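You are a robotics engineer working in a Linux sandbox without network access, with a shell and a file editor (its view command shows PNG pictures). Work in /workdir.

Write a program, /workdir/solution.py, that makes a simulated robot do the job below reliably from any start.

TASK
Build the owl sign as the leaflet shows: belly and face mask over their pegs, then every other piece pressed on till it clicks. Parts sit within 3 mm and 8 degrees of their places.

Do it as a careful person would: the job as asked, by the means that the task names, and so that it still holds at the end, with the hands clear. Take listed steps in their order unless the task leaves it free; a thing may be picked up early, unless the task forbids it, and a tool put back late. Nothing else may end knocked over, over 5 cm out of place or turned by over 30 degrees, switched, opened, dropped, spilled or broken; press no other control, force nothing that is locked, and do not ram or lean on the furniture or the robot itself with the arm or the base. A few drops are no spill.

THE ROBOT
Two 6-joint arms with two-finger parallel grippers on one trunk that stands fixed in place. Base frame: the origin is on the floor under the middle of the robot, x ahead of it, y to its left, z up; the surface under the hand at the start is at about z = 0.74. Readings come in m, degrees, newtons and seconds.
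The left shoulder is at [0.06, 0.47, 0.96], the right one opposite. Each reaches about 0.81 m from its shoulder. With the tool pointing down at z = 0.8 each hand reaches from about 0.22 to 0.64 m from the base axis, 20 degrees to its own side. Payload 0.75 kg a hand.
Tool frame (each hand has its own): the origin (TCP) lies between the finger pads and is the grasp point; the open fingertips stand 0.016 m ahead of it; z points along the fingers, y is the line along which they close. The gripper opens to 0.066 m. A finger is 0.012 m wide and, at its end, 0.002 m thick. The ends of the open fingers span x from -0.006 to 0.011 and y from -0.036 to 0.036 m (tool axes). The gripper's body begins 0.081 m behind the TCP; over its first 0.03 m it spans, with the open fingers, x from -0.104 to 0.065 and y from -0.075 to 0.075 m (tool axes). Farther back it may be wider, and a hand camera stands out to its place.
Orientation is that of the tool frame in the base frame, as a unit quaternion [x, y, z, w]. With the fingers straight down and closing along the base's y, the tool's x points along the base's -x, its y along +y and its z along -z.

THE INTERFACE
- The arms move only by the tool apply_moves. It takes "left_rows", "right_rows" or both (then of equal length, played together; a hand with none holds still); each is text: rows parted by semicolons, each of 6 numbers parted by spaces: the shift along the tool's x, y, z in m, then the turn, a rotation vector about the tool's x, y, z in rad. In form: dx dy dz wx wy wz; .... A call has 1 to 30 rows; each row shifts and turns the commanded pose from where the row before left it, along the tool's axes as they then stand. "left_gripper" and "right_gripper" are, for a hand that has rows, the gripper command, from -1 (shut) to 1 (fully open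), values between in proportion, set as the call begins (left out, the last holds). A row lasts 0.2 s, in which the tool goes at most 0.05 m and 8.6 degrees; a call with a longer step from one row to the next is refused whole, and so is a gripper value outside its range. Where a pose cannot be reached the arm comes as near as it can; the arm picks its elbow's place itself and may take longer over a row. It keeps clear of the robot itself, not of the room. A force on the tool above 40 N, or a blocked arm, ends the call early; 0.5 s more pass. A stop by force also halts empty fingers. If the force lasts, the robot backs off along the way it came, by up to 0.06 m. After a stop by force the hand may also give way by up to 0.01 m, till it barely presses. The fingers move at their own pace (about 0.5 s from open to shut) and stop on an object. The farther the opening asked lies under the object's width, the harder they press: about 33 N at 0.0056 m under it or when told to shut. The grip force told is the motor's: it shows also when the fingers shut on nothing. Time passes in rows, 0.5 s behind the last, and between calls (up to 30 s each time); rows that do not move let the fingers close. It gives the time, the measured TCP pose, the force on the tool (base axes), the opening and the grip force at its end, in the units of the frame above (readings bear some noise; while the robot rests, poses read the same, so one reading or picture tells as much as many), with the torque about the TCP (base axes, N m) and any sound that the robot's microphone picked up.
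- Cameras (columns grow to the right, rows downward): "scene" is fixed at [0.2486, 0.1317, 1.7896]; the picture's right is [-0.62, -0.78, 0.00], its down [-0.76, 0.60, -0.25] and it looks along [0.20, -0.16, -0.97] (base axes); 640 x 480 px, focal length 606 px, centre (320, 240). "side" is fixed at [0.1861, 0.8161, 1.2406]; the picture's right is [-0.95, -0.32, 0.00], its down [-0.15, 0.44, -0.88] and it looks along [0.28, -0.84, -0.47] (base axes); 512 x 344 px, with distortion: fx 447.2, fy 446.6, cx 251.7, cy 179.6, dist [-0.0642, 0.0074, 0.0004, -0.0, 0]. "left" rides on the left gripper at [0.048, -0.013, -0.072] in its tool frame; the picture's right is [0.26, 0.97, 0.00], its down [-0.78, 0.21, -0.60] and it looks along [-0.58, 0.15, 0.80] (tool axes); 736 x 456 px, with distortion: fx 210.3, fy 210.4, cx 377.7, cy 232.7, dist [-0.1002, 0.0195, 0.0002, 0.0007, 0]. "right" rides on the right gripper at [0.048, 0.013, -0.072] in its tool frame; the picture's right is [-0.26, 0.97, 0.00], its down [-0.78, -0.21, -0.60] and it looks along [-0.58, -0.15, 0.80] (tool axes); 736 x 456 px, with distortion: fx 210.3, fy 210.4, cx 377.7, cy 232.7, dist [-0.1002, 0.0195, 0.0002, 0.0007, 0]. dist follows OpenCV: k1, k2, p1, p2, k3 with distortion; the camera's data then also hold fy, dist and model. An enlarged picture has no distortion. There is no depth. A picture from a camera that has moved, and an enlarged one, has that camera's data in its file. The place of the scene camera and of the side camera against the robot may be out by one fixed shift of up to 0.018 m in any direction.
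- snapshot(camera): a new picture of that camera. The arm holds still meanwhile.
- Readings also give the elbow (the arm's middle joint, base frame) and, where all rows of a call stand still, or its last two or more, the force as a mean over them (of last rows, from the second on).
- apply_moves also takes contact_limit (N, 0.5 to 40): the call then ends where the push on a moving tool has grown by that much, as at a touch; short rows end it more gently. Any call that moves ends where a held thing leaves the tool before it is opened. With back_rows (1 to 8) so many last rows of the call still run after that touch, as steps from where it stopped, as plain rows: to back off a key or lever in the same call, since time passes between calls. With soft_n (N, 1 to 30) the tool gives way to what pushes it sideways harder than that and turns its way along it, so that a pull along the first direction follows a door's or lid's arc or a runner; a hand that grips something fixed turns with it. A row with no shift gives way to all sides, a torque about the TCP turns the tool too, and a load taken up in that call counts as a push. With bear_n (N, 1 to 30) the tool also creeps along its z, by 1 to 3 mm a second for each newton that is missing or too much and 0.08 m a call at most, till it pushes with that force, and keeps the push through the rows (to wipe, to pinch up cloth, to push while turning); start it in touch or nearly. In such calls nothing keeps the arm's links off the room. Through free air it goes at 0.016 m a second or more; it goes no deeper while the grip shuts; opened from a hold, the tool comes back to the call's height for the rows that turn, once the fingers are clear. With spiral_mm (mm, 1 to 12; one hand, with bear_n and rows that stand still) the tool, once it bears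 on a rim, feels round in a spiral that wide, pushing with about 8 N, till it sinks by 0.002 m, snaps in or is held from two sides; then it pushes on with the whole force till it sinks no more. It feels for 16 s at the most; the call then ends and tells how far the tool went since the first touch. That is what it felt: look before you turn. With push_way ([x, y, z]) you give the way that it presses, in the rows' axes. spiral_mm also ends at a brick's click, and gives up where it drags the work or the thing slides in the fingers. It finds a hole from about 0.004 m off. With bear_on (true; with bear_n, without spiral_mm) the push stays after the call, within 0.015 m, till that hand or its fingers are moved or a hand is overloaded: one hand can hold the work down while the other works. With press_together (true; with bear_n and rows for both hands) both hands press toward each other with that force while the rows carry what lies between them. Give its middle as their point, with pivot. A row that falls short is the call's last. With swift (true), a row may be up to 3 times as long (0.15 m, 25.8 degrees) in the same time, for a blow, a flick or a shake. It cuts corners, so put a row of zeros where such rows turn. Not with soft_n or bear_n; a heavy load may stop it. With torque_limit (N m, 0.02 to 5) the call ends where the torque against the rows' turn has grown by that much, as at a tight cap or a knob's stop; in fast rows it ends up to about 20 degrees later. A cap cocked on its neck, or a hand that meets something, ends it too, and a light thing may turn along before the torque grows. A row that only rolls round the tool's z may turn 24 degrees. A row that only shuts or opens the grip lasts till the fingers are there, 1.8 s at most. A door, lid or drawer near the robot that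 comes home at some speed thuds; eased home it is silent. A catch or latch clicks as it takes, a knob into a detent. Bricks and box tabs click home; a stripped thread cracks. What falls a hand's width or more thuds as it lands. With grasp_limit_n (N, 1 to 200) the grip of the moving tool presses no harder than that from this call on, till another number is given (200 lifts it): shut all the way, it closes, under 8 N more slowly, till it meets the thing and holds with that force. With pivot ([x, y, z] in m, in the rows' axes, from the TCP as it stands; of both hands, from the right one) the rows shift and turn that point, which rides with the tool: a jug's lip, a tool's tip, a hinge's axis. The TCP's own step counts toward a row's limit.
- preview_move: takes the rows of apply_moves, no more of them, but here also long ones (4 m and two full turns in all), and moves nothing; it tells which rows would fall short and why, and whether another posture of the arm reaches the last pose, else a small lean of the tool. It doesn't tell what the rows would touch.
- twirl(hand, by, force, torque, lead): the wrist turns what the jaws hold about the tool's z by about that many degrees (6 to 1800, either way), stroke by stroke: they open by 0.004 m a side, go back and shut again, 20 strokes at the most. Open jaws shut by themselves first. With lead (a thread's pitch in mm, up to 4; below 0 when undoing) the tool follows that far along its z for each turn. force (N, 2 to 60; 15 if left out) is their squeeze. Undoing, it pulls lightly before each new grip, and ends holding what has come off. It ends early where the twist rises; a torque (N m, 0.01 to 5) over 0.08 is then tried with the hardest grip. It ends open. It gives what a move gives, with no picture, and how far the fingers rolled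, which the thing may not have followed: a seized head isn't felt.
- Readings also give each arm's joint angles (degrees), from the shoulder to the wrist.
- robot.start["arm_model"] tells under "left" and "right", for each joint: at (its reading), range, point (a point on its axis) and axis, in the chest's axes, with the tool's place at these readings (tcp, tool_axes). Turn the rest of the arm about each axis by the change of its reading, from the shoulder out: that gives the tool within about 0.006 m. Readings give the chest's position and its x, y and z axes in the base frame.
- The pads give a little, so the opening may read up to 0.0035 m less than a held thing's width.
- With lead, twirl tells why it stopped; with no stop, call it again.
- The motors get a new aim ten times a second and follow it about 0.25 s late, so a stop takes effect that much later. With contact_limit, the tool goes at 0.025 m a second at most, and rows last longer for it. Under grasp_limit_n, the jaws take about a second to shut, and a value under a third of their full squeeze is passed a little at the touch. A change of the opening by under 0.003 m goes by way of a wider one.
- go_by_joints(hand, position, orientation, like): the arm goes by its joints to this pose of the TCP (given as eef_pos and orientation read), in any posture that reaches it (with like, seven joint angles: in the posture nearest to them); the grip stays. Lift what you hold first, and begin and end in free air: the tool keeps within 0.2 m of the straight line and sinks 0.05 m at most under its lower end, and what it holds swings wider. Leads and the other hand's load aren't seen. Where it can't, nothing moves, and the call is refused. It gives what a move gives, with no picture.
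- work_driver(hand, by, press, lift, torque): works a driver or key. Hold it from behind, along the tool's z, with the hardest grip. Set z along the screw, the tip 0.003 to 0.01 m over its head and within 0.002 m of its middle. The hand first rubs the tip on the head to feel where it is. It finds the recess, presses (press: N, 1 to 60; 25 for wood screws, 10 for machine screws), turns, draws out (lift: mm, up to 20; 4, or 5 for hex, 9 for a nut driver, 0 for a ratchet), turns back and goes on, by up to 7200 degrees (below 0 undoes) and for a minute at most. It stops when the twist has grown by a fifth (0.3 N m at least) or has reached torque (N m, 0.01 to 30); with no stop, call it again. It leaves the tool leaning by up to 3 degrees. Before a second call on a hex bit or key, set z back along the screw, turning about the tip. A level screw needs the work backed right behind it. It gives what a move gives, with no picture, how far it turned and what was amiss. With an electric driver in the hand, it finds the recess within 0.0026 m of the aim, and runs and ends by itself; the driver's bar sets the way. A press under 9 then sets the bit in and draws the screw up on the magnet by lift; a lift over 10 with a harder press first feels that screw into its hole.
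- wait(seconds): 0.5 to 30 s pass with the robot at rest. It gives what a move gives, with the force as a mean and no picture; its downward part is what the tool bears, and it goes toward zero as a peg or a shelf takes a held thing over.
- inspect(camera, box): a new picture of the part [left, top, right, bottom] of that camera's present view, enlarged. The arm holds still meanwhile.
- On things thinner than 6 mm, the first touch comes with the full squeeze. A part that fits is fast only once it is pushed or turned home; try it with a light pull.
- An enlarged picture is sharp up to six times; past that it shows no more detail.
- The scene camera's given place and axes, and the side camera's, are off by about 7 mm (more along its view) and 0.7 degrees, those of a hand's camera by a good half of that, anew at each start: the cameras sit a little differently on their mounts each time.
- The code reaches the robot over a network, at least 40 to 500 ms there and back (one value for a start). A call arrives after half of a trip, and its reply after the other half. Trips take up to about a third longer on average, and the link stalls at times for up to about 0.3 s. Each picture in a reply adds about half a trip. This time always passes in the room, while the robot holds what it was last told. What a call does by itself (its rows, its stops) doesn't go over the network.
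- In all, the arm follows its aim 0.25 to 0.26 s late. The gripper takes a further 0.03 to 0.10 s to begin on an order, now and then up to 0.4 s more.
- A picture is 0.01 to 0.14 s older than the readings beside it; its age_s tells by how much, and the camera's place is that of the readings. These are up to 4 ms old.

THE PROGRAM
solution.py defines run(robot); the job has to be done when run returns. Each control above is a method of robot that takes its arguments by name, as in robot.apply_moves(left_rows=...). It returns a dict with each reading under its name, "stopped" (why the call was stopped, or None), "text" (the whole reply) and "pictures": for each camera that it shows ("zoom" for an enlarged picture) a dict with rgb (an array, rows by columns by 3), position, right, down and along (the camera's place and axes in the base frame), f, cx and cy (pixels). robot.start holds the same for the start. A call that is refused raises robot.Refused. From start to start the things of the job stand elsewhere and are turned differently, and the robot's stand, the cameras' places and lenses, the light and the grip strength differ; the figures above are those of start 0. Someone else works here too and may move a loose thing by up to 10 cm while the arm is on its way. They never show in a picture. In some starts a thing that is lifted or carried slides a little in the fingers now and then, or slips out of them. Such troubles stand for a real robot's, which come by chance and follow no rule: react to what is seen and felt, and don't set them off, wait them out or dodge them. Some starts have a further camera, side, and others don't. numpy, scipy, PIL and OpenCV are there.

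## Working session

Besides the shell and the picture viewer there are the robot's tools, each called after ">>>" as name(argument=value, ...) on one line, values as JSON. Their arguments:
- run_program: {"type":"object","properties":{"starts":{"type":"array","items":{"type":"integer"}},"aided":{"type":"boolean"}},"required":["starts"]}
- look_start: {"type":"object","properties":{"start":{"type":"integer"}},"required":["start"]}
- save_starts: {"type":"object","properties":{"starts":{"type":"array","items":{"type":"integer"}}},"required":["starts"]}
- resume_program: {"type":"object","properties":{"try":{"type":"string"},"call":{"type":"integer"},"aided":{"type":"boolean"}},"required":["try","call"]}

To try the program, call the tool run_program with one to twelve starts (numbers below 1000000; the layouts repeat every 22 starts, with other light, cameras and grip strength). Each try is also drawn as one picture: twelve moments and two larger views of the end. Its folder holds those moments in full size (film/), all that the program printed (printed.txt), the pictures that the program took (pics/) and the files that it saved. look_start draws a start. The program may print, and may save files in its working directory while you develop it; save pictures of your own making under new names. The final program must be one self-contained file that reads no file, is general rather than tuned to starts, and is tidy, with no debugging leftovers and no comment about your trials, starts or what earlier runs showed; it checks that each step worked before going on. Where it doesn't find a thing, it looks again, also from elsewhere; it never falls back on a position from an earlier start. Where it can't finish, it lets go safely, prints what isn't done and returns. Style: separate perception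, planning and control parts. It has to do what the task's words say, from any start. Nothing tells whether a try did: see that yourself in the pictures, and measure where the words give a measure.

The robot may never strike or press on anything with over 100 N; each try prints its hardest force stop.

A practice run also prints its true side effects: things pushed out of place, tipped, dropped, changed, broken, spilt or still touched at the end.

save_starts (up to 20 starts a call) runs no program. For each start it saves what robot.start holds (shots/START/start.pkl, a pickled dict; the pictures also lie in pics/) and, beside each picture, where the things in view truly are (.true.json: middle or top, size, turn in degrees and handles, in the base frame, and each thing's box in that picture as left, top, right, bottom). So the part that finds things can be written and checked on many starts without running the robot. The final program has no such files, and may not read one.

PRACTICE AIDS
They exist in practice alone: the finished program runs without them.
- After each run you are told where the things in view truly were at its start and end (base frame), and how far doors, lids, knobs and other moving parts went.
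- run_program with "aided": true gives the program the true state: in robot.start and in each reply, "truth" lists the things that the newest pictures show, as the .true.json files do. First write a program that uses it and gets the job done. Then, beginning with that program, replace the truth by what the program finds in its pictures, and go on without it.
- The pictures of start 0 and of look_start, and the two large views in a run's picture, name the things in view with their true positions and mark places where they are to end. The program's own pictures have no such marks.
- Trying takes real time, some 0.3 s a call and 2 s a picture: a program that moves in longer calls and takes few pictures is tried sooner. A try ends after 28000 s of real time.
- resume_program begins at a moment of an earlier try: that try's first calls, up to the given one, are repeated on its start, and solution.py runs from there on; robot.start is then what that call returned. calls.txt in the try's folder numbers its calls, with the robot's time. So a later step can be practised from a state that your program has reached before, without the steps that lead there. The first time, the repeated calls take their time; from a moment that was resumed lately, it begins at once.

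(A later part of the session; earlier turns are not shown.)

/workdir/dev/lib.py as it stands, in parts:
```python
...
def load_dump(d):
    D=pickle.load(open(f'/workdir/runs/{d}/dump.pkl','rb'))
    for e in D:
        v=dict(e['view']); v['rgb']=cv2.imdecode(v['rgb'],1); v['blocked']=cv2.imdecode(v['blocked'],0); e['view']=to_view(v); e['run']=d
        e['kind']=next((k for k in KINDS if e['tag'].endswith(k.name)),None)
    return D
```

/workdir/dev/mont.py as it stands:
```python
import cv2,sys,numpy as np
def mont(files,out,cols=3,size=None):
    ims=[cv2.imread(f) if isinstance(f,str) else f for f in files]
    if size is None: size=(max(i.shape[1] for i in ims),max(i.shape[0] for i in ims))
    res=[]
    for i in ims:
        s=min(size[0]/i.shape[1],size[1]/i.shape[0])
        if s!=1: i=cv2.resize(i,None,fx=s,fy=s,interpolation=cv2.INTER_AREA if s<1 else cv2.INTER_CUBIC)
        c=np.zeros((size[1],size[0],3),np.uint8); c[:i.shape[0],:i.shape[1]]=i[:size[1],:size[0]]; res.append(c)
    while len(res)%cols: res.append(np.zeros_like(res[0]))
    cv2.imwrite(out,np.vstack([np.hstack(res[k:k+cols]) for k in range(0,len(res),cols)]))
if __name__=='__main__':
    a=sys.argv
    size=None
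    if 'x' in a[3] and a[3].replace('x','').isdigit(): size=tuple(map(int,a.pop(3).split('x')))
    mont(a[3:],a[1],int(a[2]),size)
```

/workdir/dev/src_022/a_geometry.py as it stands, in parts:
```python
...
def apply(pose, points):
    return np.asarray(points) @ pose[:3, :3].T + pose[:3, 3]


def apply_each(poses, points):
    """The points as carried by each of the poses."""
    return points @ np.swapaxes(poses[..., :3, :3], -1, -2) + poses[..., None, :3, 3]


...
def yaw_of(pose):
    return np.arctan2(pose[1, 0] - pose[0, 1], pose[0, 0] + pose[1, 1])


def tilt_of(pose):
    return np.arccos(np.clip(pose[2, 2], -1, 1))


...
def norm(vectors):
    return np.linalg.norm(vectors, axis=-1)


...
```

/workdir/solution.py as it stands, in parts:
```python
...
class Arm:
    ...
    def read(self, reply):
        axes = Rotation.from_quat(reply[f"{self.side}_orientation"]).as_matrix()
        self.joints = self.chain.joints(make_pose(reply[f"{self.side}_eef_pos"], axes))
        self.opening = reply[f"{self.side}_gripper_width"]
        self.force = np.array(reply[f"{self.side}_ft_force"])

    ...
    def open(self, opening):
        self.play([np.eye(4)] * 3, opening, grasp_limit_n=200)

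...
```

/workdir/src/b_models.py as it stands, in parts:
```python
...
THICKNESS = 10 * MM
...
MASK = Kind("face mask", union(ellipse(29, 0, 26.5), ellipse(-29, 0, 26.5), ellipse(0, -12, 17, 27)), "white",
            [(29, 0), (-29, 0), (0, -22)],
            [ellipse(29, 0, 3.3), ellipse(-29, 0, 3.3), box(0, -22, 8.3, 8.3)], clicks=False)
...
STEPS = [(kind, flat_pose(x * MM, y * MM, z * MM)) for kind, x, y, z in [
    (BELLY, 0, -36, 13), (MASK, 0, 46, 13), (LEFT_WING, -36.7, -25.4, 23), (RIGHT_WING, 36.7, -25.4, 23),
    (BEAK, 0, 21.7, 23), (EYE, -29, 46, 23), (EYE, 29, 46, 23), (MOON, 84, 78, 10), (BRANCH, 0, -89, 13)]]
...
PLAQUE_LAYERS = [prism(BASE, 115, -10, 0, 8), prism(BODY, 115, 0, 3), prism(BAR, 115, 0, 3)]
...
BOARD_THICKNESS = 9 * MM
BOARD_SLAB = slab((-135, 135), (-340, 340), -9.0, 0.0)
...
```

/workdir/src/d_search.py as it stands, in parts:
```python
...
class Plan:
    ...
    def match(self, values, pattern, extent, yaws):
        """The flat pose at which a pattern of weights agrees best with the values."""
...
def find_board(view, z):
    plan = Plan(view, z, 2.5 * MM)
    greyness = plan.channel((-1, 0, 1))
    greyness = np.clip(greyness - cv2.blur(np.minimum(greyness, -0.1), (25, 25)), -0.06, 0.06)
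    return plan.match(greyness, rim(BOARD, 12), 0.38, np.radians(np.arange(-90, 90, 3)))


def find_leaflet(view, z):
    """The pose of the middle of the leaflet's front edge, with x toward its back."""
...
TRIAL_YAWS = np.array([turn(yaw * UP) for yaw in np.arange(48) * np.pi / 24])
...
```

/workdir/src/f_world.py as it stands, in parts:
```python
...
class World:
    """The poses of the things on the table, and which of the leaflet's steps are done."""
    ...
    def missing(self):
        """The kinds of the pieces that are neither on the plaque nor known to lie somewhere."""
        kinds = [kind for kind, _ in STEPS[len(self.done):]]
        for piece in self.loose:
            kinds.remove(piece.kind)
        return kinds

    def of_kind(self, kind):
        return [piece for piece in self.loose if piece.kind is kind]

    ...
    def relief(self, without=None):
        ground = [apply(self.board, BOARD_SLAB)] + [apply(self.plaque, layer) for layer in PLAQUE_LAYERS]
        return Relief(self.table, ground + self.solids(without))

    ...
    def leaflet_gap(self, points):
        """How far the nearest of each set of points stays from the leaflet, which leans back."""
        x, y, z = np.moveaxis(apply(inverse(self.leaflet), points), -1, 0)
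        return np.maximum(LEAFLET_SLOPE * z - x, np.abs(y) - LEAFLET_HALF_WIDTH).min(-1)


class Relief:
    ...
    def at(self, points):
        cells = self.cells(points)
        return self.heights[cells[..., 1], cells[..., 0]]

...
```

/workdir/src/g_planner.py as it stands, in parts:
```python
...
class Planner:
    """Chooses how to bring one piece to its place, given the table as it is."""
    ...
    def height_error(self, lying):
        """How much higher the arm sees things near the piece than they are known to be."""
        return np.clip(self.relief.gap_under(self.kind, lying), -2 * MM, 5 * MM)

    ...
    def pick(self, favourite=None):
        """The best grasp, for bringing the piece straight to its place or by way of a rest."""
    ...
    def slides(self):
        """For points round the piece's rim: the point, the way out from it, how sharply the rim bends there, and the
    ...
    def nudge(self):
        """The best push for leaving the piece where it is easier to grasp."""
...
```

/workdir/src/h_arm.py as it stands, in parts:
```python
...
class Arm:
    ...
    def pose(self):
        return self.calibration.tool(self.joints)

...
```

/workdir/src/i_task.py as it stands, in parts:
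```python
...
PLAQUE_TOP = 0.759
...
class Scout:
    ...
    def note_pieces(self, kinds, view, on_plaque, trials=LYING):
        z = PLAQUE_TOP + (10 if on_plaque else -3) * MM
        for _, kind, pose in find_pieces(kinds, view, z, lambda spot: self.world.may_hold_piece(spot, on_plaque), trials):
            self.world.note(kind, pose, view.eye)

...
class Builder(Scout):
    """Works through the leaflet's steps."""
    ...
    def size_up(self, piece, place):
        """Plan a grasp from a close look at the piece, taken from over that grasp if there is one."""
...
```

```bash
cd /workdir && sed -n 155,166p runs/028_start449/calls.txt | cut -c1-260; cat src/d_cameras.py | sed -n 1,69p; cat dev/t24.py
```

```text
155 336.5 s apply_moves
156 338.2 s apply_moves
157 339.6 s apply_moves
158 340.8 s apply_moves
159 342.0 s apply_moves
160 343.3 s apply_moves
161 344.5 s apply_moves
162 348.9 s apply_moves
163 350.2 s apply_moves
164 352.7 s apply_moves
165 353.9 s apply_moves
166 355.2 s apply_moves


# ----------------------------------------------------------------------------
# Perception: taking pictures and listening
# ----------------------------------------------------------------------------

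class Setback(Exception):
    """A step did not go as planned; it can be tried again."""


class Link:
    """Passes calls on to the robot, and counts the pieces heard to snap on, less those heard to pop off."""

    def __init__(self, robot):
        self.robot, self.start, self.clicks = robot, robot.start, 0

    def call(self, name, **arguments):
        try:
            reply = getattr(self.robot, name)(**arguments)
        except self.robot.Refused as refusal:
            raise Setback(f"{name} was refused: {refusal}")
        heard = " ".join(line for line in reply["text"].splitlines() if line.startswith("heard"))
        self.clicks += heard.count("snap") - heard.count("pop")
        return reply


class Camera:
    """Takes enlarged pictures of chosen parts of a camera's view."""

    def __init__(self, link, name):
        self.link, self.name = link, name
        picture = link.start["pictures"][name]
        self.lens = View(picture)
        self.distortion = np.array(picture.get("dist", np.zeros(5)), float)
        self.size = np.array([self.lens.width, self.lens.height], float)

    def pixels(self, local):
        """Where the plain, distorted picture shows these points of the camera's frame."""
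        flat = np.clip(local[:, :2] / np.maximum(local[:, 2:], 0.01), -1.7, 1.7)
        squared = np.sum(flat ** 2, 1, keepdims=True)
        k1, k2, _, _, k3 = self.distortion
        return self.lens.centre + self.lens.focal * flat * (1 + squared * (k1 + squared * (k2 + squared * k3)))

    def enlarge(self, low, high):
        span = self.size * np.clip(np.max((high - low) / self.size), 1 / 6, 1)
        corner = np.clip((low + high - span) / 2, 0, self.size - span)
        box = np.rint(np.r_[corner, corner + span]).astype(int).tolist()
        return View(self.link.call("inspect", camera=self.name, box=box)["pictures"]["zoom"])

    def mosaic(self, local, zoom):
        """One view of all these points of the camera's frame, pieced together from enlarged pictures."""
        pixels = self.pixels(local)
        low, high = np.clip(pixels.min(0), 0, self.size), np.clip(pixels.max(0), 0, self.size)
        counts = np.maximum(np.ceil((high - low) * zoom / self.size), 1).astype(int)
        cell = (high - low) / counts
        tiles = [self.enlarge(low + cell * place - 3, low + cell * (place + np.ones(2)) + 3)
                 for place in np.ndindex(*counts)]
        whole = copy.copy(tiles[0])
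        corners = np.array([(np.array([[0, 0], [t.width, t.height]]) - t.centre) / t.focal for t in tiles])
        whole.centre = -corners[:, 0].min(0) * whole.focal
        whole.width, whole.height = (corners[:, 1].max(0) * whole.focal + whole.centre).astype(int)
        whole.rgb = np.zeros((whole.height, whole.width, 3), np.float32)
        whole.blocked = np.ones((whole.height, whole.width), np.uint8)
        for tile in tiles:
            scale = whole.focal / tile.focal
            warp = np.c_[np.diag(scale), whole.centre - scale * tile.centre]
            for source, target in ((tile.rgb, whole.rgb), (tile.blocked, whole.blocked)):
                cv2.warpAffine(source, warp, (whole.width, whole.height), target, borderMode=cv2.BORDER_TRANSPARENT)
        return whole
# how pieces slide at closing: planned vs seen
exec(open('/workdir/dev/lib.py').read())
import re
rows=[]
for d in sorted(sum([glob.glob(f'runs/{r}_start*') for r in sys.argv[1:]],[])):
    L=open(d+'/out.txt').read().split('\n'); closes=[int(l.split()[0]) for l in L if ' close ' in l]
    w={int(l.split()[0]):float(l.split()[-1]) for l in L if ' close ' in l and 'TEXT' not in l and 'SETB' not in l}
    for e in load_dump(d[5:]):
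        if e['tag'].startswith('load') and e['n']-2 in w:
            g,p,T=e['guess'],e['pose'],e['tool']; k=e['kind']
            A=inverse(g)@T; B=inverse(p)@T
            lean=np.degrees(np.arcsin(-A[2,0])); fwd=unit(A[:3,0]*(1,1,0))*-np.sign(lean)
            ta,tb=apply(A,TIP),apply(B,TIP)
            rows.append((k.name,lean,(ta-tb)@fwd*1e3,ta[2]*1e3,tb[2]*1e3,np.degrees(wrapped(yaw_of(inverse(g)@p)))*(k is not EYE),w[e['n']-2],d[14:],e['n'],ta[:2]*1e3))
pickle.dump(rows,open('/tmp/slide.pkl','wb'))
for k in KINDS:
    print(k.name)
    for lo,hi in ((-60,-32),(-32,-20),(-20,-8),(-8,8),(8,20),(20,32),(32,60)):
        r=[x for x in rows if x[0]==k.name and lo<=x[1]<hi]
        if r: print('  ',lo,hi,len(r),'fwd slide',np.round([x[2] for x in r][:16]).astype(int),'dz %.1f'%np.mean([x[4]-x[3] for x in r]),'yaw',np.round([x[5] for x in r][:8]).astype(int))
```

```bash
cd /workdir && python3 dev/t24.py 022 025 028 2>&1 | cut -c1-170
cat > dev/exp13.py <<'E'
import numpy as np, cv2
Z="0 0 0 0 0 0"
def run(robot):
    n=[0]
    def pic(tag):
        r=robot.inspect(camera="left",box=[250,130,550,316]); im=r["pictures"]["zoom"]["rgb"][:,:,::-1].copy()
        cv2.putText(im,f"{tag} w{r['left_gripper_width']*1e3:.1f} F{r['left_grip_force']}",(4,24),0,.8,(255,0,255),2); cv2.imwrite(f"x{n[0]:02d}.jpg",im); n[0]+=1
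        print(tag, round(r['left_gripper_width']*1e3,1), r['left_grip_force'], r['left_eef_pos'], r['left_ft_force'])
    pic('before')
    for w in (39,35.5,32.4,29.3,26,22):
        robot.apply_moves(left_rows=";".join([Z]*3),left_gripper=2*w/66-1)
        pic(str(w))
E
cp dev/exp13.py solution.py
```

```text
belly
   -60 -32 3 fwd slide [2 2 1] dz -0.1 yaw [ 3  5 -3]
   -32 -20 25 fwd slide [0 1 1 1 0 0 0 0 0 0 0 0 1 0 0 1] dz -0.1 yaw [ 0  0 -4  0 -1  0 -1  0]
   -20 -8 3 fwd slide [1 0 0] dz -0.2 yaw [0 0 0]
   -8 8 6 fwd slide [0 0 0 1 0 0] dz 0.2 yaw [0 0 0 0 0 0]
   8 20 4 fwd slide [1 1 1 0] dz -0.1 yaw [ 0  0  0 -1]
   20 32 1 fwd slide [0] dz -0.2 yaw [0]
   32 60 2 fwd slide [1 1] dz -0.5 yaw [3 0]
face mask
   -60 -32 33 fwd slide [ 7 -1  0  7  7  8  7  7  6  7  7  8  6  9  8  8] dz -0.1 yaw [11 -1 -1  9  9  7  9  7]
   -32 -20 10 fwd slide [7 0 1 0 2 1 1 7 1 0] dz 0.0 yaw [-10   1   3   0   4   3   1 -10]
   -20 -8 7 fwd slide [1 1 1 2 1 1 0] dz 0.1 yaw [-4  1  1  2 -2 -2  0]
   -8 8 8 fwd slide [ 3 -2 -1  0  0 -1  1  1] dz 0.1 yaw [ 6  0  0  1  0  1  3 -1]
   8 20 3 fwd slide [ 2 -1  0] dz -0.1 yaw [-2 -1  0]
   20 32 2 fwd slide [7 5] dz 0.1 yaw [-12   7]
   32 60 7 fwd slide [ 0  7  7 -1  7  0 -2] dz -0.1 yaw [ -1   9   9   4 -11  -3  -4]
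left wing
   -60 -32 6 fwd slide [0 3 0 0 0 0] dz 0.1 yaw [ -1 -11   0   0   2   0]
   -32 -20 8 fwd slide [-1  1  0  0  1  0  0  1] dz -0.0 yaw [-6  0  2  0  1  0  1  1]
   -20 -8 10 fwd slide [ 2  0 -1  1  0  0  0  0  1  0] dz -0.1 yaw [13 -2  0  2  0  0  0  0]
   -8 8 7 fwd slide [-2 -1  1 -1  1  0 -1] dz -0.4 yaw [0 0 1 0 1 0 1]
   32 60 3 fwd slide [4 0 9] dz -0.5 yaw [3 0 2]
right wing
   -60 -32 4 fwd slide [-1  8  0 -1] dz -0.3 yaw [ -1 -25   0   0]
   -32 -20 9 fwd slide [-1  0  7  0  3  0  0  1 -1] dz -0.2 yaw [ -8   0 -24   0 -10   0  -1  -1]
   -20 -8 6 fwd slide [0 0 0 0 0 0] dz -0.2 yaw [-1  0  0  0 -1  0]
   -8 8 12 fwd slide [ 0  1 -1 -2  0  0  0  0  1  0 -2  0] dz 0.0 yaw [ 0  0 -1 -8 -1  0 -1 -1]
   8 20 1 fwd slide [0] dz 0.1 yaw [4]
beak
   -60 -32 6 fwd slide [0 0 0 1 0 2] dz -0.0 yaw [1 1 1 0 0 0]
   -32 -20 16 fwd slide [ 1  0  0  1  0 -1  0  0 -1  0 -1  0 -1  0  1  0] dz 0.5 yaw [ 2  0  0 -1 -1  1  0  0]
   -20 -8 11 fwd slide [ 0  2  0  1 -1  1  0  0  1  1  2] dz -0.1 yaw [ 1  1  1  0  0 -2  1  1]
   -8 8 2 fwd slide [1 0] dz 0.1 yaw [ 0 -1]
   8 20 3 fwd slide [1 1 0] dz 0.1 yaw [0 0 0]
   32 60 1 fwd slide [-9] dz -4.9 yaw [-13]
eye
   -60 -32 27 fwd slide [ 0  0  0  0  0  0  1  0  0 -1  0  0  1  0  0  0] dz -0.2 yaw [0 0 0 0 0 0 0 0]
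   -32 -20 13 fwd slide [ 1  1  0  0  0  0  0  1 -1  0 -1  0 -1] dz -0.1 yaw [0 0 0 0 0 0 0 0]
   -20 -8 11 fwd slide [ 0  0  1  0  0  1  0  1 -1  0  0] dz -0.2 yaw [0 0 0 0 0 0 0 0]
   -8 8 7 fwd slide [ 1  0  1  0  0  1 -1] dz -0.3 yaw [0 0 0 0 0 0 0]
   32 60 1 fwd slide [0] dz -0.0 yaw [0]
moon
   -60 -32 6 fwd slide [0 1 1 0 0 0] dz -0.1 yaw [ 1  1  0  0  0 -1]
   -32 -20 12 fwd slide [ 3  2 -1  0  1  1  0  0  1  0  0  1] dz -0.1 yaw [ 2  3 -1 -1  0  0  0  0]
   -20 -8 3 fwd slide [-1  0  0] dz -0.1 yaw [ 8  0 -1]
   -8 8 9 fwd slide [ 0 -1  1  0  1  0  1  1  1] dz -0.3 yaw [0 4 0 0 9 0 2 4]
   8 20 8 fwd slide [ 0  0  4 -1  1 -2  2  1] dz -0.4 yaw [ 5  1 10 15  8 13  5 19]
   20 32 5 fwd slide [0 0 0 0 1] dz -0.3 yaw [ 2  0  1  0 -1]
   32 60 5 fwd slide [ 1 -2 -4  2  0] dz -1.9 yaw [-1 14 -2 11  0]
branch
   -32 -20 4 fwd slide [ 0  1  5 -1] dz -0.2 yaw [ 0  0 10 -1]
   -20 -8 12 fwd slide [ 3  0  0  1  0  1  0  0  0  0 -1  0] dz 0.4 yaw [0 0 0 0 0 0 0 0]
   -8 8 12 fwd slide [ 0  1  1  1  0  0 -2 -1  1 -1  1  1] dz 0.0 yaw [0 0 0 0 0 0 0 0]
   8 20 4 fwd slide [ 1 -1  0  1] dz 0.2 yaw [-1  0  0  0]
```

>>> resume_program(try="028_start449", call=161, aided=true)

```text
start 449: the program crashed; ended at 340 s after 1 calls; force stops 0; side effects: none; picture: runs/029_start449/film.png
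truly, at the start (base frame, m): owl plaque middle [0.432, -0.11, 0.764], turned 62.0 degrees; owl belly middle [0.46, 0.097, 0.754], turned 74.0 degrees; owl face mask middle [0.452, 0.261, 0.754], turned -1.0 degrees; owl branch middle [0.618, -0.323, 0.754], turned 0.0 degrees; owl right wing middle [0.458, -0.419, 0.753], turned -178.0 degrees; owl left wing middle [0.645, 0.056, 0.751], turned -118.0 degrees; owl beak middle [0.615, -0.241, 0.754], turned 60.0 degrees; owl eye middle [0.372, -0.296, 0.754], turned -17.0 degrees; owl eye middle [0.63, -0.134, 0.752], turned -103.0 degrees; owl moon middle [0.403, 0.188, 0.754], turned 78.0 degrees; beige work board middle [0.492, -0.072, 0.744], turned -92.0 degrees
truly, at the end (base frame, m): owl plaque middle [0.431, -0.112, 0.764], turned 62.0 degrees; owl belly middle [0.463, -0.128, 0.767], turned 62.0 degrees; owl face mask middle [0.396, -0.093, 0.767], turned 63.0 degrees; owl branch middle [0.618, -0.323, 0.754], turned 0.0 degrees; owl right wing middle [0.458, -0.419, 0.753], turned -178.0 degrees; owl left wing middle [0.645, 0.056, 0.751], turned -118.0 degrees; owl beak middle [0.615, -0.241, 0.754], turned 60.0 degrees; owl eye middle [0.372, -0.296, 0.754], turned -17.0 degrees; owl eye middle [0.63, -0.134, 0.752], turned -103.0 degrees; owl moon middle [0.403, 0.188, 0.754], turned 78.0 degrees; beige work board middle [0.492, -0.072, 0.744], turned -92.0 degrees; owl sign leaflet middle [0.83, -0.102, 0.873], turned -90.0 degrees
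Traceback (most recent call last):
  File "solution.py", line 9, in run
    pic('before')
    ~~~^^^^^^^^^^
  File "solution.py", line 7, in pic
    cv2.putText(im,f"{tag} w{r['left_gripper_width']*1e3:.1f} F{r['left_grip_force']}",(4,24),0,.8,(255,0,255),2); cv2.imwrite(f"x{n[0]:02d}.jpg",im); n[0]+=1
                             ~^^^^^^^^^^^^^^^^^^^^^^
KeyError: 'left_gripper_width'
```

```bash
cd /workdir && cat > dev/exp13.py <<'E'
import numpy as np, cv2
Z="0 0 0 0 0 0"
def run(robot):
    n=[0]
    def pic(tag,r):
        im=robot.inspect(camera="left",box=[250,130,550,316])["pictures"]["zoom"]["rgb"][:,:,::-1].copy()
        cv2.putText(im,f"{tag} w{r['left_gripper_width']*1e3:.1f} F{r['left_grip_force']}",(4,24),0,.8,(255,0,255),2); cv2.imwrite(f"x{n[0]:02d}.jpg",im); n[0]+=1
        print(tag, round(r['left_gripper_width']*1e3,1), r['left_grip_force'], r['left_eef_pos'], r['left_ft_force'])
    pic('before',robot.start)
    for w in (39,35.5,32.4,29.3,26):
        pic(str(w),robot.apply_moves(left_rows=";".join([Z]*3),left_gripper=2*w/66-1))
E
cp dev/exp13.py solution.py
```

```text
(no output)
```

>>> resume_program(try="028_start449", call=161, aided=true)

```text
start 449: the program ran to its end; ended at 348 s after 11 calls; force stops 0; side effects: owl wing l is still touched; picture: runs/030_start449/film.png
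truly, at the start (base frame, m): owl plaque middle [0.432, -0.11, 0.764], turned 62.0 degrees; owl belly middle [0.46, 0.097, 0.754], turned 74.0 degrees; owl face mask middle [0.452, 0.261, 0.754], turned -1.0 degrees; owl branch middle [0.618, -0.323, 0.754], turned 0.0 degrees; owl right wing middle [0.458, -0.419, 0.753], turned -178.0 degrees; owl left wing middle [0.645, 0.056, 0.751], turned -118.0 degrees; owl beak middle [0.615, -0.241, 0.754], turned 60.0 degrees; owl eye middle [0.372, -0.296, 0.754], turned -17.0 degrees; owl eye middle [0.63, -0.134, 0.752], turned -103.0 degrees; owl moon middle [0.403, 0.188, 0.754], turned 78.0 degrees; beige work board middle [0.492, -0.072, 0.744], turned -92.0 degrees
truly, at the end (base frame, m): owl plaque middle [0.431, -0.112, 0.764], turned 62.0 degrees; owl belly middle [0.463, -0.128, 0.767], turned 62.0 degrees; owl face mask middle [0.396, -0.093, 0.767], turned 63.0 degrees; owl branch middle [0.618, -0.323, 0.754], turned 0.0 degrees; owl right wing middle [0.458, -0.419, 0.753], turned -178.0 degrees; owl left wing middle [0.645, 0.055, 0.752], turned -117.0 degrees; owl beak middle [0.615, -0.241, 0.754], turned 60.0 degrees; owl eye middle [0.372, -0.296, 0.754], turned -17.0 degrees; owl eye middle [0.63, -0.134, 0.752], turned -103.0 degrees; owl moon middle [0.403, 0.188, 0.754], turned 78.0 degrees; beige work board middle [0.492, -0.072, 0.744], turned -92.0 degrees; owl sign leaflet middle [0.83, -0.102, 0.873], turned -90.0 degrees
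before 44.0 0.1 [0.6462, 0.0678, 0.7646] [-4.1, 3.1, 1.0]
39 39.1 0.0 [0.6461, 0.0676, 0.7645] [-2.1, 0.2, 1.2]
35.5 35.9 0.0 [0.6462, 0.0671, 0.7647] [-0.6, 0.2, 1.5]
32.4 32.7 2.6 [0.6458, 0.0673, 0.7645] [-5.6, 3.7, 1.4]
29.3 32.4 14.7 [0.6468, 0.0666, 0.7653] [0.7, 0.1, 0.8]
26 32.4 27.3 [0.6464, 0.0665, 0.7648] [-2.0, 1.3, 0.3]
```

```bash
cd /workdir && python3 - <<'E'
s=open('dev/exp13.py').read()
s=s[:s.index("    for w in")]+'''    for i in range(4):
        pic('g',robot.apply_moves(left_rows=";".join([Z]*(6 if i==0 else 3)),left_gripper=-1,grasp_limit_n=6))
    pic('f',robot.apply_moves(left_rows=";".join([Z]*3),left_gripper=-1,grasp_limit_n=200))
'''
open('solution.py','w').write(s)
E
```

```text
(no output)
```

>>> resume_program(try="028_start449", call=161, aided=true)

```text
start 449: the program ran to its end; ended at 350 s after 11 calls; force stops 0; side effects: owl wing l is still touched; picture: runs/031_start449/film.png
truly, at the start (base frame, m): owl plaque middle [0.432, -0.11, 0.764], turned 62.0 degrees; owl belly middle [0.46, 0.097, 0.754], turned 74.0 degrees; owl face mask middle [0.452, 0.261, 0.754], turned -1.0 degrees; owl branch middle [0.618, -0.323, 0.754], turned 0.0 degrees; owl right wing middle [0.458, -0.419, 0.753], turned -178.0 degrees; owl left wing middle [0.645, 0.056, 0.751], turned -118.0 degrees; owl beak middle [0.615, -0.241, 0.754], turned 60.0 degrees; owl eye middle [0.372, -0.296, 0.754], turned -17.0 degrees; owl eye middle [0.63, -0.134, 0.752], turned -103.0 degrees; owl moon middle [0.403, 0.188, 0.754], turned 78.0 degrees; beige work board middle [0.492, -0.072, 0.744], turned -92.0 degrees
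truly, at the end (base frame, m): owl plaque middle [0.431, -0.112, 0.764], turned 62.0 degrees; owl belly middle [0.463, -0.128, 0.767], turned 62.0 degrees; owl face mask middle [0.396, -0.093, 0.767], turned 63.0 degrees; owl branch middle [0.618, -0.323, 0.754], turned 0.0 degrees; owl right wing middle [0.458, -0.419, 0.753], turned -178.0 degrees; owl left wing middle [0.646, 0.055, 0.751], turned -115.0 degrees; owl beak middle [0.615, -0.241, 0.754], turned 60.0 degrees; owl eye middle [0.372, -0.296, 0.754], turned -17.0 degrees; owl eye middle [0.63, -0.134, 0.752], turned -103.0 degrees; owl moon middle [0.403, 0.188, 0.754], turned 78.0 degrees; beige work board middle [0.492, -0.072, 0.744], turned -92.0 degrees; owl sign leaflet middle [0.83, -0.102, 0.873], turned -90.0 degrees
before 44.0 0.1 [0.6462, 0.0678, 0.7646] [-4.1, 3.1, 1.0]
g 32.6 7.1 [0.6465, 0.0673, 0.7648] [-2.1, 0.5, 2.1]
g 32.6 6.9 [0.6465, 0.0673, 0.7648] [0.0, 0.5, 2.9]
g 32.6 6.7 [0.6463, 0.0672, 0.7646] [-0.8, 1.1, 2.1]
g 32.6 6.6 [0.6464, 0.0672, 0.7646] [0.0, 0.0, 0.9]
f 32.2 26.9 [0.6461, 0.0672, 0.7647] [-5.6, 3.6, 0.8]
```

```bash
cd /workdir && cat > solution.py <<'E'
import numpy as np, cv2
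from scipy.spatial.transform import Rotation
Z="0 0 0 0 0 0"
def run(robot):
    n=[0]; R=Rotation.from_quat(robot.start['left_orientation']).as_matrix(); p0=np.array(robot.start['left_eef_pos'])
    def pic(tag,r):
        q=robot.inspect(camera="left",box=[250,130,550,316]); im=q["pictures"]["zoom"]["rgb"][:,:,::-1].copy()
        cv2.putText(im,f"{tag} w{r['left_gripper_width']*1e3:.1f} F{r['left_grip_force']}",(4,24),0,.8,(255,0,255),2); cv2.imwrite(f"x{n[0]:02d}.jpg",im); n[0]+=1
        t=[t for t in q['truth'] if 'left wing' in t['name']]
        print(tag, round(r['left_gripper_width']*1e3,1), r['left_grip_force'], np.round((r['left_eef_pos']-p0)*1e3,1), t and (t[0]['centre'],t[0]['yaw'],t[0]['tilt']))
    for dz in (0,0,-1.5,-1.5,-1.5,-1.5,8,3,2,2,2,2):
        d=R.T@np.array([0,0,dz*1e-3])/2
        robot.apply_moves(left_rows=";".join([" ".join(f"{v:.5f}" for v in d)+" 0 0 0"]*2))
        robot.apply_moves(left_rows=";".join([Z]*6),left_gripper=-1,grasp_limit_n=6)
        r=robot.apply_moves(left_rows=";".join([Z]*3),left_gripper=-1,grasp_limit_n=200)
        pic(str(dz),r)
        robot.apply_moves(left_rows=";".join([Z]*3),left_gripper=2*44/66-1)
        if r['left_gripper_width']<.01: break
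E
```

```text
(no output)
```

>>> resume_program(try="028_start449", call=161, aided=true)

```text
start 449: the program ran to its end; ended at 431 s after 60 calls; force stops 0; side effects: none; picture: runs/032_start449/film.png
truly, at the start (base frame, m): owl plaque middle [0.432, -0.11, 0.764], turned 62.0 degrees; owl belly middle [0.46, 0.097, 0.754], turned 74.0 degrees; owl face mask middle [0.452, 0.261, 0.754], turned -1.0 degrees; owl branch middle [0.618, -0.323, 0.754], turned 0.0 degrees; owl right wing middle [0.458, -0.419, 0.753], turned -178.0 degrees; owl left wing middle [0.645, 0.056, 0.751], turned -118.0 degrees; owl beak middle [0.615, -0.241, 0.754], turned 60.0 degrees; owl eye middle [0.372, -0.296, 0.754], turned -17.0 degrees; owl eye middle [0.63, -0.134, 0.752], turned -103.0 degrees; owl moon middle [0.403, 0.188, 0.754], turned 78.0 degrees; beige work board middle [0.492, -0.072, 0.744], turned -92.0 degrees
truly, at the end (base frame, m): owl plaque middle [0.431, -0.112, 0.764], turned 62.0 degrees; owl belly middle [0.463, -0.128, 0.767], turned 62.0 degrees; owl face mask middle [0.396, -0.093, 0.767], turned 63.0 degrees; owl branch middle [0.618, -0.323, 0.754], turned 0.0 degrees; owl right wing middle [0.458, -0.419, 0.753], turned -178.0 degrees; owl left wing middle [0.649, 0.056, 0.751], turned -114.0 degrees; owl beak middle [0.615, -0.241, 0.754], turned 60.0 degrees; owl eye middle [0.372, -0.296, 0.754], turned -17.0 degrees; owl eye middle [0.63, -0.134, 0.752], turned -103.0 degrees; owl moon middle [0.403, 0.188, 0.754], turned 78.0 degrees; beige work board middle [0.492, -0.072, 0.744], turned -92.0 degrees; owl sign leaflet middle [0.83, -0.102, 0.873], turned -90.0 degrees
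0 31.9 27.3 [-0.4 -0.5  0. ] ([0.647, 0.054, 0.751], -116.0, 10)
0 31.6 27.0 [-0.5 -0.7  0. ] ([0.647, 0.054, 0.751], -116.0, 11)
-1.5 32.0 27.4 [ 0.  -0.8 -1.4] ([0.647, 0.055, 0.751], -116.0, 10)
-1.5 31.9 26.8 [ 0.9 -0.3 -1.5] ([0.647, 0.056, 0.751], -114.0, 10)
-1.5 32.0 26.8 [ 1.1 -0.1 -3.5] ([0.647, 0.056, 0.751], -115.0, 10)
-1.5 32.3 26.3 [ 1.2  0.3 -4.1] ([0.647, 0.056, 0.751], -114.0, 10)
8 32.1 27.2 [ 1.1  1.5 -4.2] ([0.647, 0.057, 0.751], -112.0, 10)
3 31.4 26.8 [ 1.3  4.2 -4.2] ([0.652, 0.058, 0.751], -113.0, 10)
2 31.3 26.6 [ 1.   4.4 -4.2] ([0.652, 0.058, 0.751], -113.0, 9)
2 31.8 27.2 [ 0.   4.9 -3.3] ([0.651, 0.058, 0.751], -112.0, 10)
2 31.4 26.9 [-1.6  3.2 -2.4] ([0.649, 0.057, 0.751], -114.0, 10)
2 31.6 27.3 [-2.9  2.5 -1. ] ([0.649, 0.055, 0.751], -114.0, 10)
```

```bash
cd /workdir && cat > solution.py <<'E'
import numpy as np, cv2
def run(robot):
    r=robot.start
    print(r['time'], r['left_gripper_width'], r['left_grip_force'], r['left_eef_pos'], r['left_ft_force'])
E
```

```text
(no output)
```

>>> resume_program(try="028_start449", call=162, aided=true)

```text
start 449: the program ran to its end; ended at 342 s after 0 calls; force stops 0; side effects: owl wing l is still touched; picture: runs/033_start449/film.png
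truly, at the start (base frame, m): owl plaque middle [0.432, -0.11, 0.764], turned 62.0 degrees; owl belly middle [0.46, 0.097, 0.754], turned 74.0 degrees; owl face mask middle [0.452, 0.261, 0.754], turned -1.0 degrees; owl branch middle [0.618, -0.323, 0.754], turned 0.0 degrees; owl right wing middle [0.458, -0.419, 0.753], turned -178.0 degrees; owl left wing middle [0.645, 0.056, 0.751], turned -118.0 degrees; owl beak middle [0.615, -0.241, 0.754], turned 60.0 degrees; owl eye middle [0.372, -0.296, 0.754], turned -17.0 degrees; owl eye middle [0.63, -0.134, 0.752], turned -103.0 degrees; owl moon middle [0.403, 0.188, 0.754], turned 78.0 degrees; beige work board middle [0.492, -0.072, 0.744], turned -92.0 degrees
truly, at the end (base frame, m): owl plaque middle [0.431, -0.112, 0.764], turned 62.0 degrees; owl belly middle [0.463, -0.128, 0.767], turned 62.0 degrees; owl face mask middle [0.396, -0.093, 0.767], turned 63.0 degrees; owl branch middle [0.618, -0.323, 0.754], turned 0.0 degrees; owl right wing middle [0.458, -0.419, 0.753], turned -178.0 degrees; owl left wing middle [0.647, 0.054, 0.751], turned -116.0 degrees; owl beak middle [0.615, -0.241, 0.754], turned 60.0 degrees; owl eye middle [0.372, -0.296, 0.754], turned -17.0 degrees; owl eye middle [0.63, -0.134, 0.752], turned -103.0 degrees; owl moon middle [0.403, 0.188, 0.754], turned 78.0 degrees; beige work board middle [0.492, -0.072, 0.744], turned -92.0 degrees; owl sign leaflet middle [0.83, -0.102, 0.873], turned -90.0 degrees
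342.1 0.0323 7.1 [0.6464, 0.0671, 0.7647] [0.0, 0.4, 1.4]
```

```bash
cd /workdir && cat dev/t13.py; cat > dev/world.py <<'E'
# rebuild the World of a run at a scene view (from dump.pkl); arms are uncalibrated
exec(open('/workdir/dev/lib.py').read())
class FakeRobot:
    def __init__(s,layout): s.start=pickle.load(open(f'/workdir/shots/{layout}/start.pkl','rb'))
def rebuild(run,n):
    D=load_dump(run); S=[e for e in D if e['tag']=='scene']; e=[e for e in S if e['n']<=n][-1]
    b=Builder(FakeRobot(int(run.split('start')[1])%22)); v=S[0]['view']
    board=find_board(v,PLAQUE_TOP-THICKNESS); w=b.world=World(e['pose'],board,find_leaflet(v,board[2,3]-BOARD_THICKNESS))
    w.done=STEPS[:e['done']]
    for on in (False,True): b.note_pieces(w.missing(),e['view'],on)
    return b,e
def sketch(b,name,extra=(),lines=()):
    w=b.world; S=1400; im=np.full((int(.7*S),int(1.1*S),3),255,np.uint8)
    P=lambda p:np.rint(np.stack([(.55-p[...,1])*S,(.9-p[...,0])*S],-1)).astype(np.int32)
    poly=lambda p,c,t=1:cv2.polylines(im,[P(p)],True,c,t,cv2.LINE_AA)
    poly(apply(w.board,BOARD_SLAB[1]),(0,160,200)); poly(apply(w.plaque,PLAQUE_LAYERS[0][1]),(200,80,0))
    poly(apply(w.leaflet,np.array([(0,-.215,0),(0,.215,0),(.05,.215,0),(.05,-.215,0)])),(120,120,120))
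    for p in w.loose: poly(apply(p.pose,p.kind.ring),(0,0,0))
    for a in b.arms: poly(a.chain.shoulder+.74*TRIAL_YAWS[:,:,0],(200,200,255))
    for ring in extra: poly(ring,(0,0,255))
    for l in lines: cv2.arrowedLine(im,tuple(P(l[0]).tolist()),tuple(P(l[-1]).tolist()),(0,150,0),2)
    cv2.imwrite(name,im)
E
cat > dev/t26.py <<'E'
exec(open('/workdir/dev/world.py').read())
b,e=rebuild('028_start892',182); w=b.world; piece=w.of_kind(MASK)[0]
print(w.leaflet[:3,3],np.degrees(yaw_of(w.leaflet)),w.board[:3,3],piece.pose[:3,3],np.degrees(yaw_of(piece.pose)))
p=Planner(w,b.arms,piece,STEPS[1][1]); print(p.pick().cost,p.nudge().cost, p.height_error(piece.pose))
for point,outward,bend,lyings in p.slides():
    track,rings=apply_each(lyings,point[None])[:,0],apply_each(lyings,MASK.ring)
    ground=p.relief.at(rings).max(1); print(point*1e3,ground*1e3,w.leaflet_gap(rings)*1e3)
sketch(b,'view/w.png')
E
python3 dev/t26.py
```

```text
exec(open('/workdir/dev/lib.py').read())
class FakeArm:
    def __init__(s,S,h):
        s.side=h; s.is_parked=True; s.chain=Chain(S['arm_model'][h],S['chest position']); s.mount=inverse(rpose(S,h))@View(S['pictures'][h]).given_pose; s.strain=lambda P:s.chain.strain(s.chain.joints(P))
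def truth_world(n):
    T={}
    for cam in ('scene','side','left','right'):
        for t in json.load(open(f'/workdir/shots/{n}/pics/000_{cam}.true.json'))['things']: T[(t['name'],tuple(t['centre']))]=t
    T=list(T.values()); g=lambda s:[t for t in T if s in t['name']]
    p,b=g('plaque')[0],g('board')[0]; lf=g('leaflet')
    W=World(flat_pose(*p['centre'][:2],.759,np.radians(p['yaw'])),flat_pose(*b['centre'][:2],.749,np.radians(b['yaw']+90)),flat_pose(lf[0]['centre'][0]-.085,lf[0]['centre'][1],.74,0) if lf else flat_pose(b['centre'][0]+.23,0,.74))
    for k in KINDS:
        for t in g(k.name):
            c=np.array(t['centre']); loc=apply(inverse(W.board),c); out=np.array([np.sign(loc[0]),0,0]) if abs(loc[0])-.135>abs(loc[1])-.34 else np.array([0,np.sign(loc[1]),0])
            R=turn(np.cross(UP,W.board[:3,:3]@out)*np.radians(t['tilt'] if t['tilt']<80 else 0))@turn(UP*np.radians(t['yaw']))
            W.loose.append(Piece(k,make_pose(c-R@np.r_[(k.ring.min(0)+k.ring.max(0))[:2]/2,-.005],R)))
    return W
if __name__=='__main__':
  for n in (map(int,sys.argv[1:]) if len(sys.argv)>1 else range(22)):
    S=pickle.load(open(f'shots/{n}/start.pkl','rb')); arms=[FakeArm(S,h) for h in('left','right')]; W=truth_world(n); s=''; t0=time.time()
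    for k,place in STEPS:
        c=[p for p in W.loose if p.kind is k]
        if not c: continue
        P=Planner(W,arms,c[0],place); b=P.pick()
        if b.arm is None: s+=f"**{k.name[:6]} NONE pick{min(P.picking(a,P.piece.pose)[1].min() for a in arms):.0f} place{min(v.min() for v in P.onward_costs.values()):.0f}** "
        else:
            G=inverse(c[0].pose)@b.pose; direct=P.placing_cost(b.arm,G[None],np.array([b.width])).min()
            s+=f"{k.name[:3]}:{b.arm.side[0]}{b.cost:.0f}{'' if direct<b.cost else 'R'}({np.degrees(np.arcsin(-G[2,0])):.0f}{',%.0f'%np.degrees(np.arctan2(G[1,1],G[0,1])%np.pi) if b.cost>9 else ''}) "
        W.loose.remove(c[0]); W.done.append((k,place))
    print(n,s,f'{time.time()-t0:.1f}s')
[0.71 0.05 0.74] -2.1000000000000028 [ 0.47 -0.03  0.75] [0.67 0.16 0.75] -97.18993808792531
12.315948614285901 8.74185724382646 0.0
[  0. -39.   0.] [740. 740. 740. 740. 740. 740. 740.] [ 10.06   0.1   -9.86 -19.82 -29.79 -39.75 -49.71]
[-10.27 -33.52   0.  ] [740. 740. 740. 740. 740. 740. 740.] [ 10.06   7.29  -1.28 -10.35 -19.75 -29.3  -38.85]
[-15.75 -22.95   0.  ] [740. 740. 740. 740. 740. 740. 740.] [ 10.06   0.02 -10.08 -19.98 -29.4  -38.11 -45.87]
[-27.14 -26.43   0.  ] [740. 740. 740. 740. 740. 740. 740.] [ 10.06   0.78  -8.18 -16.58 -24.22 -30.89 -36.43]
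[-38.92 -24.58   0.  ] [740. 740. 740. 740. 740. 740. 740.] [ 10.06   1.91  -5.68 -12.57 -18.62 -23.68 -27.66]
[-48.69 -17.74   0.  ] [740. 740. 740. 740. 740. 740. 740.] [ 10.06   3.26  -2.83  -8.09 -12.44 -15.82 -18.16]
[-54.47  -7.32   0.  ] [740. 740. 740. 740. 740. 740. 740.] [10.06  5.94  2.6   0.09 -1.61 -2.46 -2.45]
[-55.1    4.59   0.  ] [740. 740. 740. 740. 740. 740. 740.] [10.06 13.38 16.44 19.27 20.78 21.54 22.06]
[-50.45  15.57   0.  ] [740. 740. 740. 740. 740. 740. 740.] [10.06 16.22 16.72 16.67 16.08 14.97 13.34]
[-41.45  23.39   0.  ] [740. 740. 740. 740. 740. 740. 749.] [10.06 15.69 15.97 16.02 15.85 15.44 14.82]
[-29.94  26.48   0.  ] [740. 740. 740. 740. 740. 749. 749.] [10.06 15.33 15.54 15.84 16.21 16.65 17.15]
[-18.23  24.21   0.  ] [740. 740. 740. 740. 740. 749. 749.] [10.06 14.94 15.13 15.79 16.9  18.44 20.36]
[-8.71 17.04  0.  ] [740. 740. 740. 740. 740. 749. 749.] [10.06 14.39 14.5  15.54 17.5  20.31 23.92]
[ 1.   14.95  0.  ] [740. 740. 740. 749. 749. 749. 749.] [10.06 20.11 30.17 40.24 50.32 60.41 70.52]
[10.05 18.53  0.  ] [740. 740. 740. 740. 749. 749. 749.] [10.06 10.28 11.37 13.29 16.   19.42 23.45]
[20.09 24.96  0.  ] [740. 740. 740. 740. 749. 749. 749.] [10.06 10.29 10.92 11.94 13.3  14.98 16.94]
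[31.93 26.34  0.  ] [740. 740. 740. 740. 749. 749. 749.] [10.06 10.28 10.54 10.81 11.1  11.41 11.71]
[43.18 22.39  0.  ] [740. 740. 740. 740. 740. 749. 749.] [10.06 10.27 10.18  9.82  9.21  8.34  7.2 ]
[51.56 13.9   0.  ] [740. 740. 740. 740. 740. 740. 740.] [10.06 10.22  9.82  8.81  7.26  5.16  2.52]
[55.37  2.6   0.  ] [740. 740. 740. 740. 740. 740. 740.] [10.06 10.11 10.14 10.15 10.15 10.13 10.1 ]
[53.84 -9.22  0.  ] [740. 740. 740. 740. 740. 740. 740.] [10.06  9.15  3.81 -0.74 -4.51 -7.41 -9.41]
[ 47.29 -19.18   0.  ] [740. 740. 740. 740. 740. 740. 740.] [ 10.06   7.41   0.15  -6.46 -12.31 -17.3  -21.33]
[ 37.03 -25.25   0.  ] [740. 740. 740. 740. 740. 740. 740.] [ 10.06   6.49  -1.93  -9.88 -17.17 -23.64 -29.16]
[ 25.15 -26.22   0.  ] [740. 740. 740. 740. 740. 740. 740.] [ 10.06   5.75  -3.72 -12.94 -21.66 -29.67 -36.75]
[ 14.99 -24.74   0.  ] [740. 740. 740. 740. 740. 740. 740.] [ 10.06   3.24  -4.32 -12.46 -21.01 -29.83 -38.75]
[  8.91 -34.99   0.  ] [740. 740. 740. 740. 740. 740. 740.] [ 10.06   0.85  -8.76 -18.58 -28.43 -38.15 -47.59]
```

```bash
cd /workdir && cat > dev/t27.py <<'E'
# moves by "someone else": pieces whose close look differs from the guess by > 12 mm, or that were not found
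exec(open('/workdir/dev/lib.py').read())
import re
for d in sorted(sum([glob.glob(f'runs/{r}_start*') for r in sys.argv[1:]],[])):
    try: D=load_dump(d[5:])
    except Exception as x: continue
    P=[e for e in D if e['tag'].startswith('piece')]; Ls=open(d+'/out.txt').read().split('\n')
    for l in Ls:
        m=re.match(r' *(\d+) +\S+ piece (.*?) see_piece<size_up.* merit (\S+)',l)
        if m and float(m[3])<.6:
            n=int(m[1]); e=[e for e in P if e['n']==n][0]; nxt=[x for x in P if x['n']>n and x['kind'] is e['kind']]
            if not nxt: continue
            a,b=e['guess'],nxt[0]['pose']; sh=lambda p:min(norm(p[:2,3]-(.06,s)) for s in (.47,-.47))
            print(d[5:],n,m[2],(a[:3,3]*1e3).round(),f'y{np.degrees(yaw_of(a)):.0f} r{sh(a)*1e3:.0f} ->',(b[:3,3]*1e3).round(),f'y{np.degrees(yaw_of(b)):.0f} t{np.degrees(tilt_of(b)):.0f} r{sh(b)*1e3:.0f} d{norm(a[:2,3]-b[:2,3])*1e3:.0f}')
    for l in Ls:
        m=re.match(r' *(\d+) +\S+ plaque .* moved \[ *(\S+) +(\S+)',l)
        if m and np.hypot(float(m[2]),float(m[3]))>15 and int(m[1])>45: print(d[5:],l[:150])
E
python3 dev/t27.py 021 022 023 024 025 028
```

```text
021_start2 233 beak [ 372. -220.  760.] y170 r400 -> [ 386. -292.  760.] y159 t2 r371 d73
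021_start8 481 branch [ 498. -138.  767.] y15 r550 -> [ 500. -139.  759.] y16 t3 r551 d3
022_start440 92 face mask [429. 272. 759.] y154 r419 -> [460. 198. 757.] y157 t1 r484 d80
022_start450 57 belly [601. 426. 750.] y-60 r543 -> [649. 462. 752.] y-62 t0 r589 d60
022_start455 538 branch [ 529. -412.  760.] y-106 r472 -> [ 529. -412.  759.] y-106 t6 r473 d1
022_start455 539 branch [ 529. -412.  759.] y-106 r473 -> [ 530. -411.  759.] y-106 t0 r473 d0
022_start455 556 branch [ 529. -412.  760.] y-106 r472 -> [ 529. -411.  759.] y-106 t4 r473 d1
022_start455 557 branch [ 529. -411.  759.] y-106 r473 -> [ 529. -412.  759.] y-106 t0 r473 d0
022_start455 574 branch [ 529. -412.  760.] y-106 r472 -> [ 529. -412.  759.] y-106 t3 r473 d1
022_start455 575 branch [ 529. -412.  759.] y-106 r473 -> [ 528. -416.  761.] y-106 t11 r471 d4
022_start455 592 branch [ 529. -412.  760.] y-106 r472 -> [ 529. -412.  759.] y-106 t0 r473 d1
022_start455 610 branch [ 529. -412.  760.] y-106 r472 -> [ 529. -411.  759.] y-106 t2 r473 d1
022_start455 611 branch [ 529. -411.  759.] y-106 r473 -> [ 529. -411.  759.] y-106 t0 r473 d0
022_start455 628 branch [ 529. -412.  760.] y-106 r472 -> [ 529. -411.  759.] y-106 t2 r473 d1
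022_start455 629 branch [ 529. -411.  759.] y-106 r473 -> [ 526. -423.  761.] y-106 t11 r468 d12
022_start455 646 branch [ 529. -412.  760.] y-106 r472 -> [ 529. -412.  759.] y-106 t2 r473 d1
022_start455 647 branch [ 529. -412.  759.] y-106 r473 -> [ 529. -413.  760.] y-106 t2 r473 d1
022_start460 59 belly [315. 258. 752.] y44 r332 -> [253. 272. 750.] y42 t0 r276 d64
022_start461 183 right wing [ 357. -290.  755.] y-172 r348 -> [ 320. -223.  751.] y176 t2 r359 d77
025_start662 58 belly [375. 293. 760.] y97 r361 -> [395. 242. 759.] y85 t0 r405 d55
025_start665 297 beak [305. -73. 760.] y112 r467 -> [331. -72. 758.] y117 t6 r481 d26
025_start676 109 face mask [342. 166. 757.] y-178 r415 -> [297. 249. 750.] y157 t0 r324 d94
028_start892 159 face mask [647. 201. 753.] y-79 r645 -> [663. 149. 749.] y-110 t0 r683 d54
028_start898 607 branch [ 542. -176.  760.] y-120 r565 -> [ 528. -174.  759.] y-100 t1 r554 d15
```

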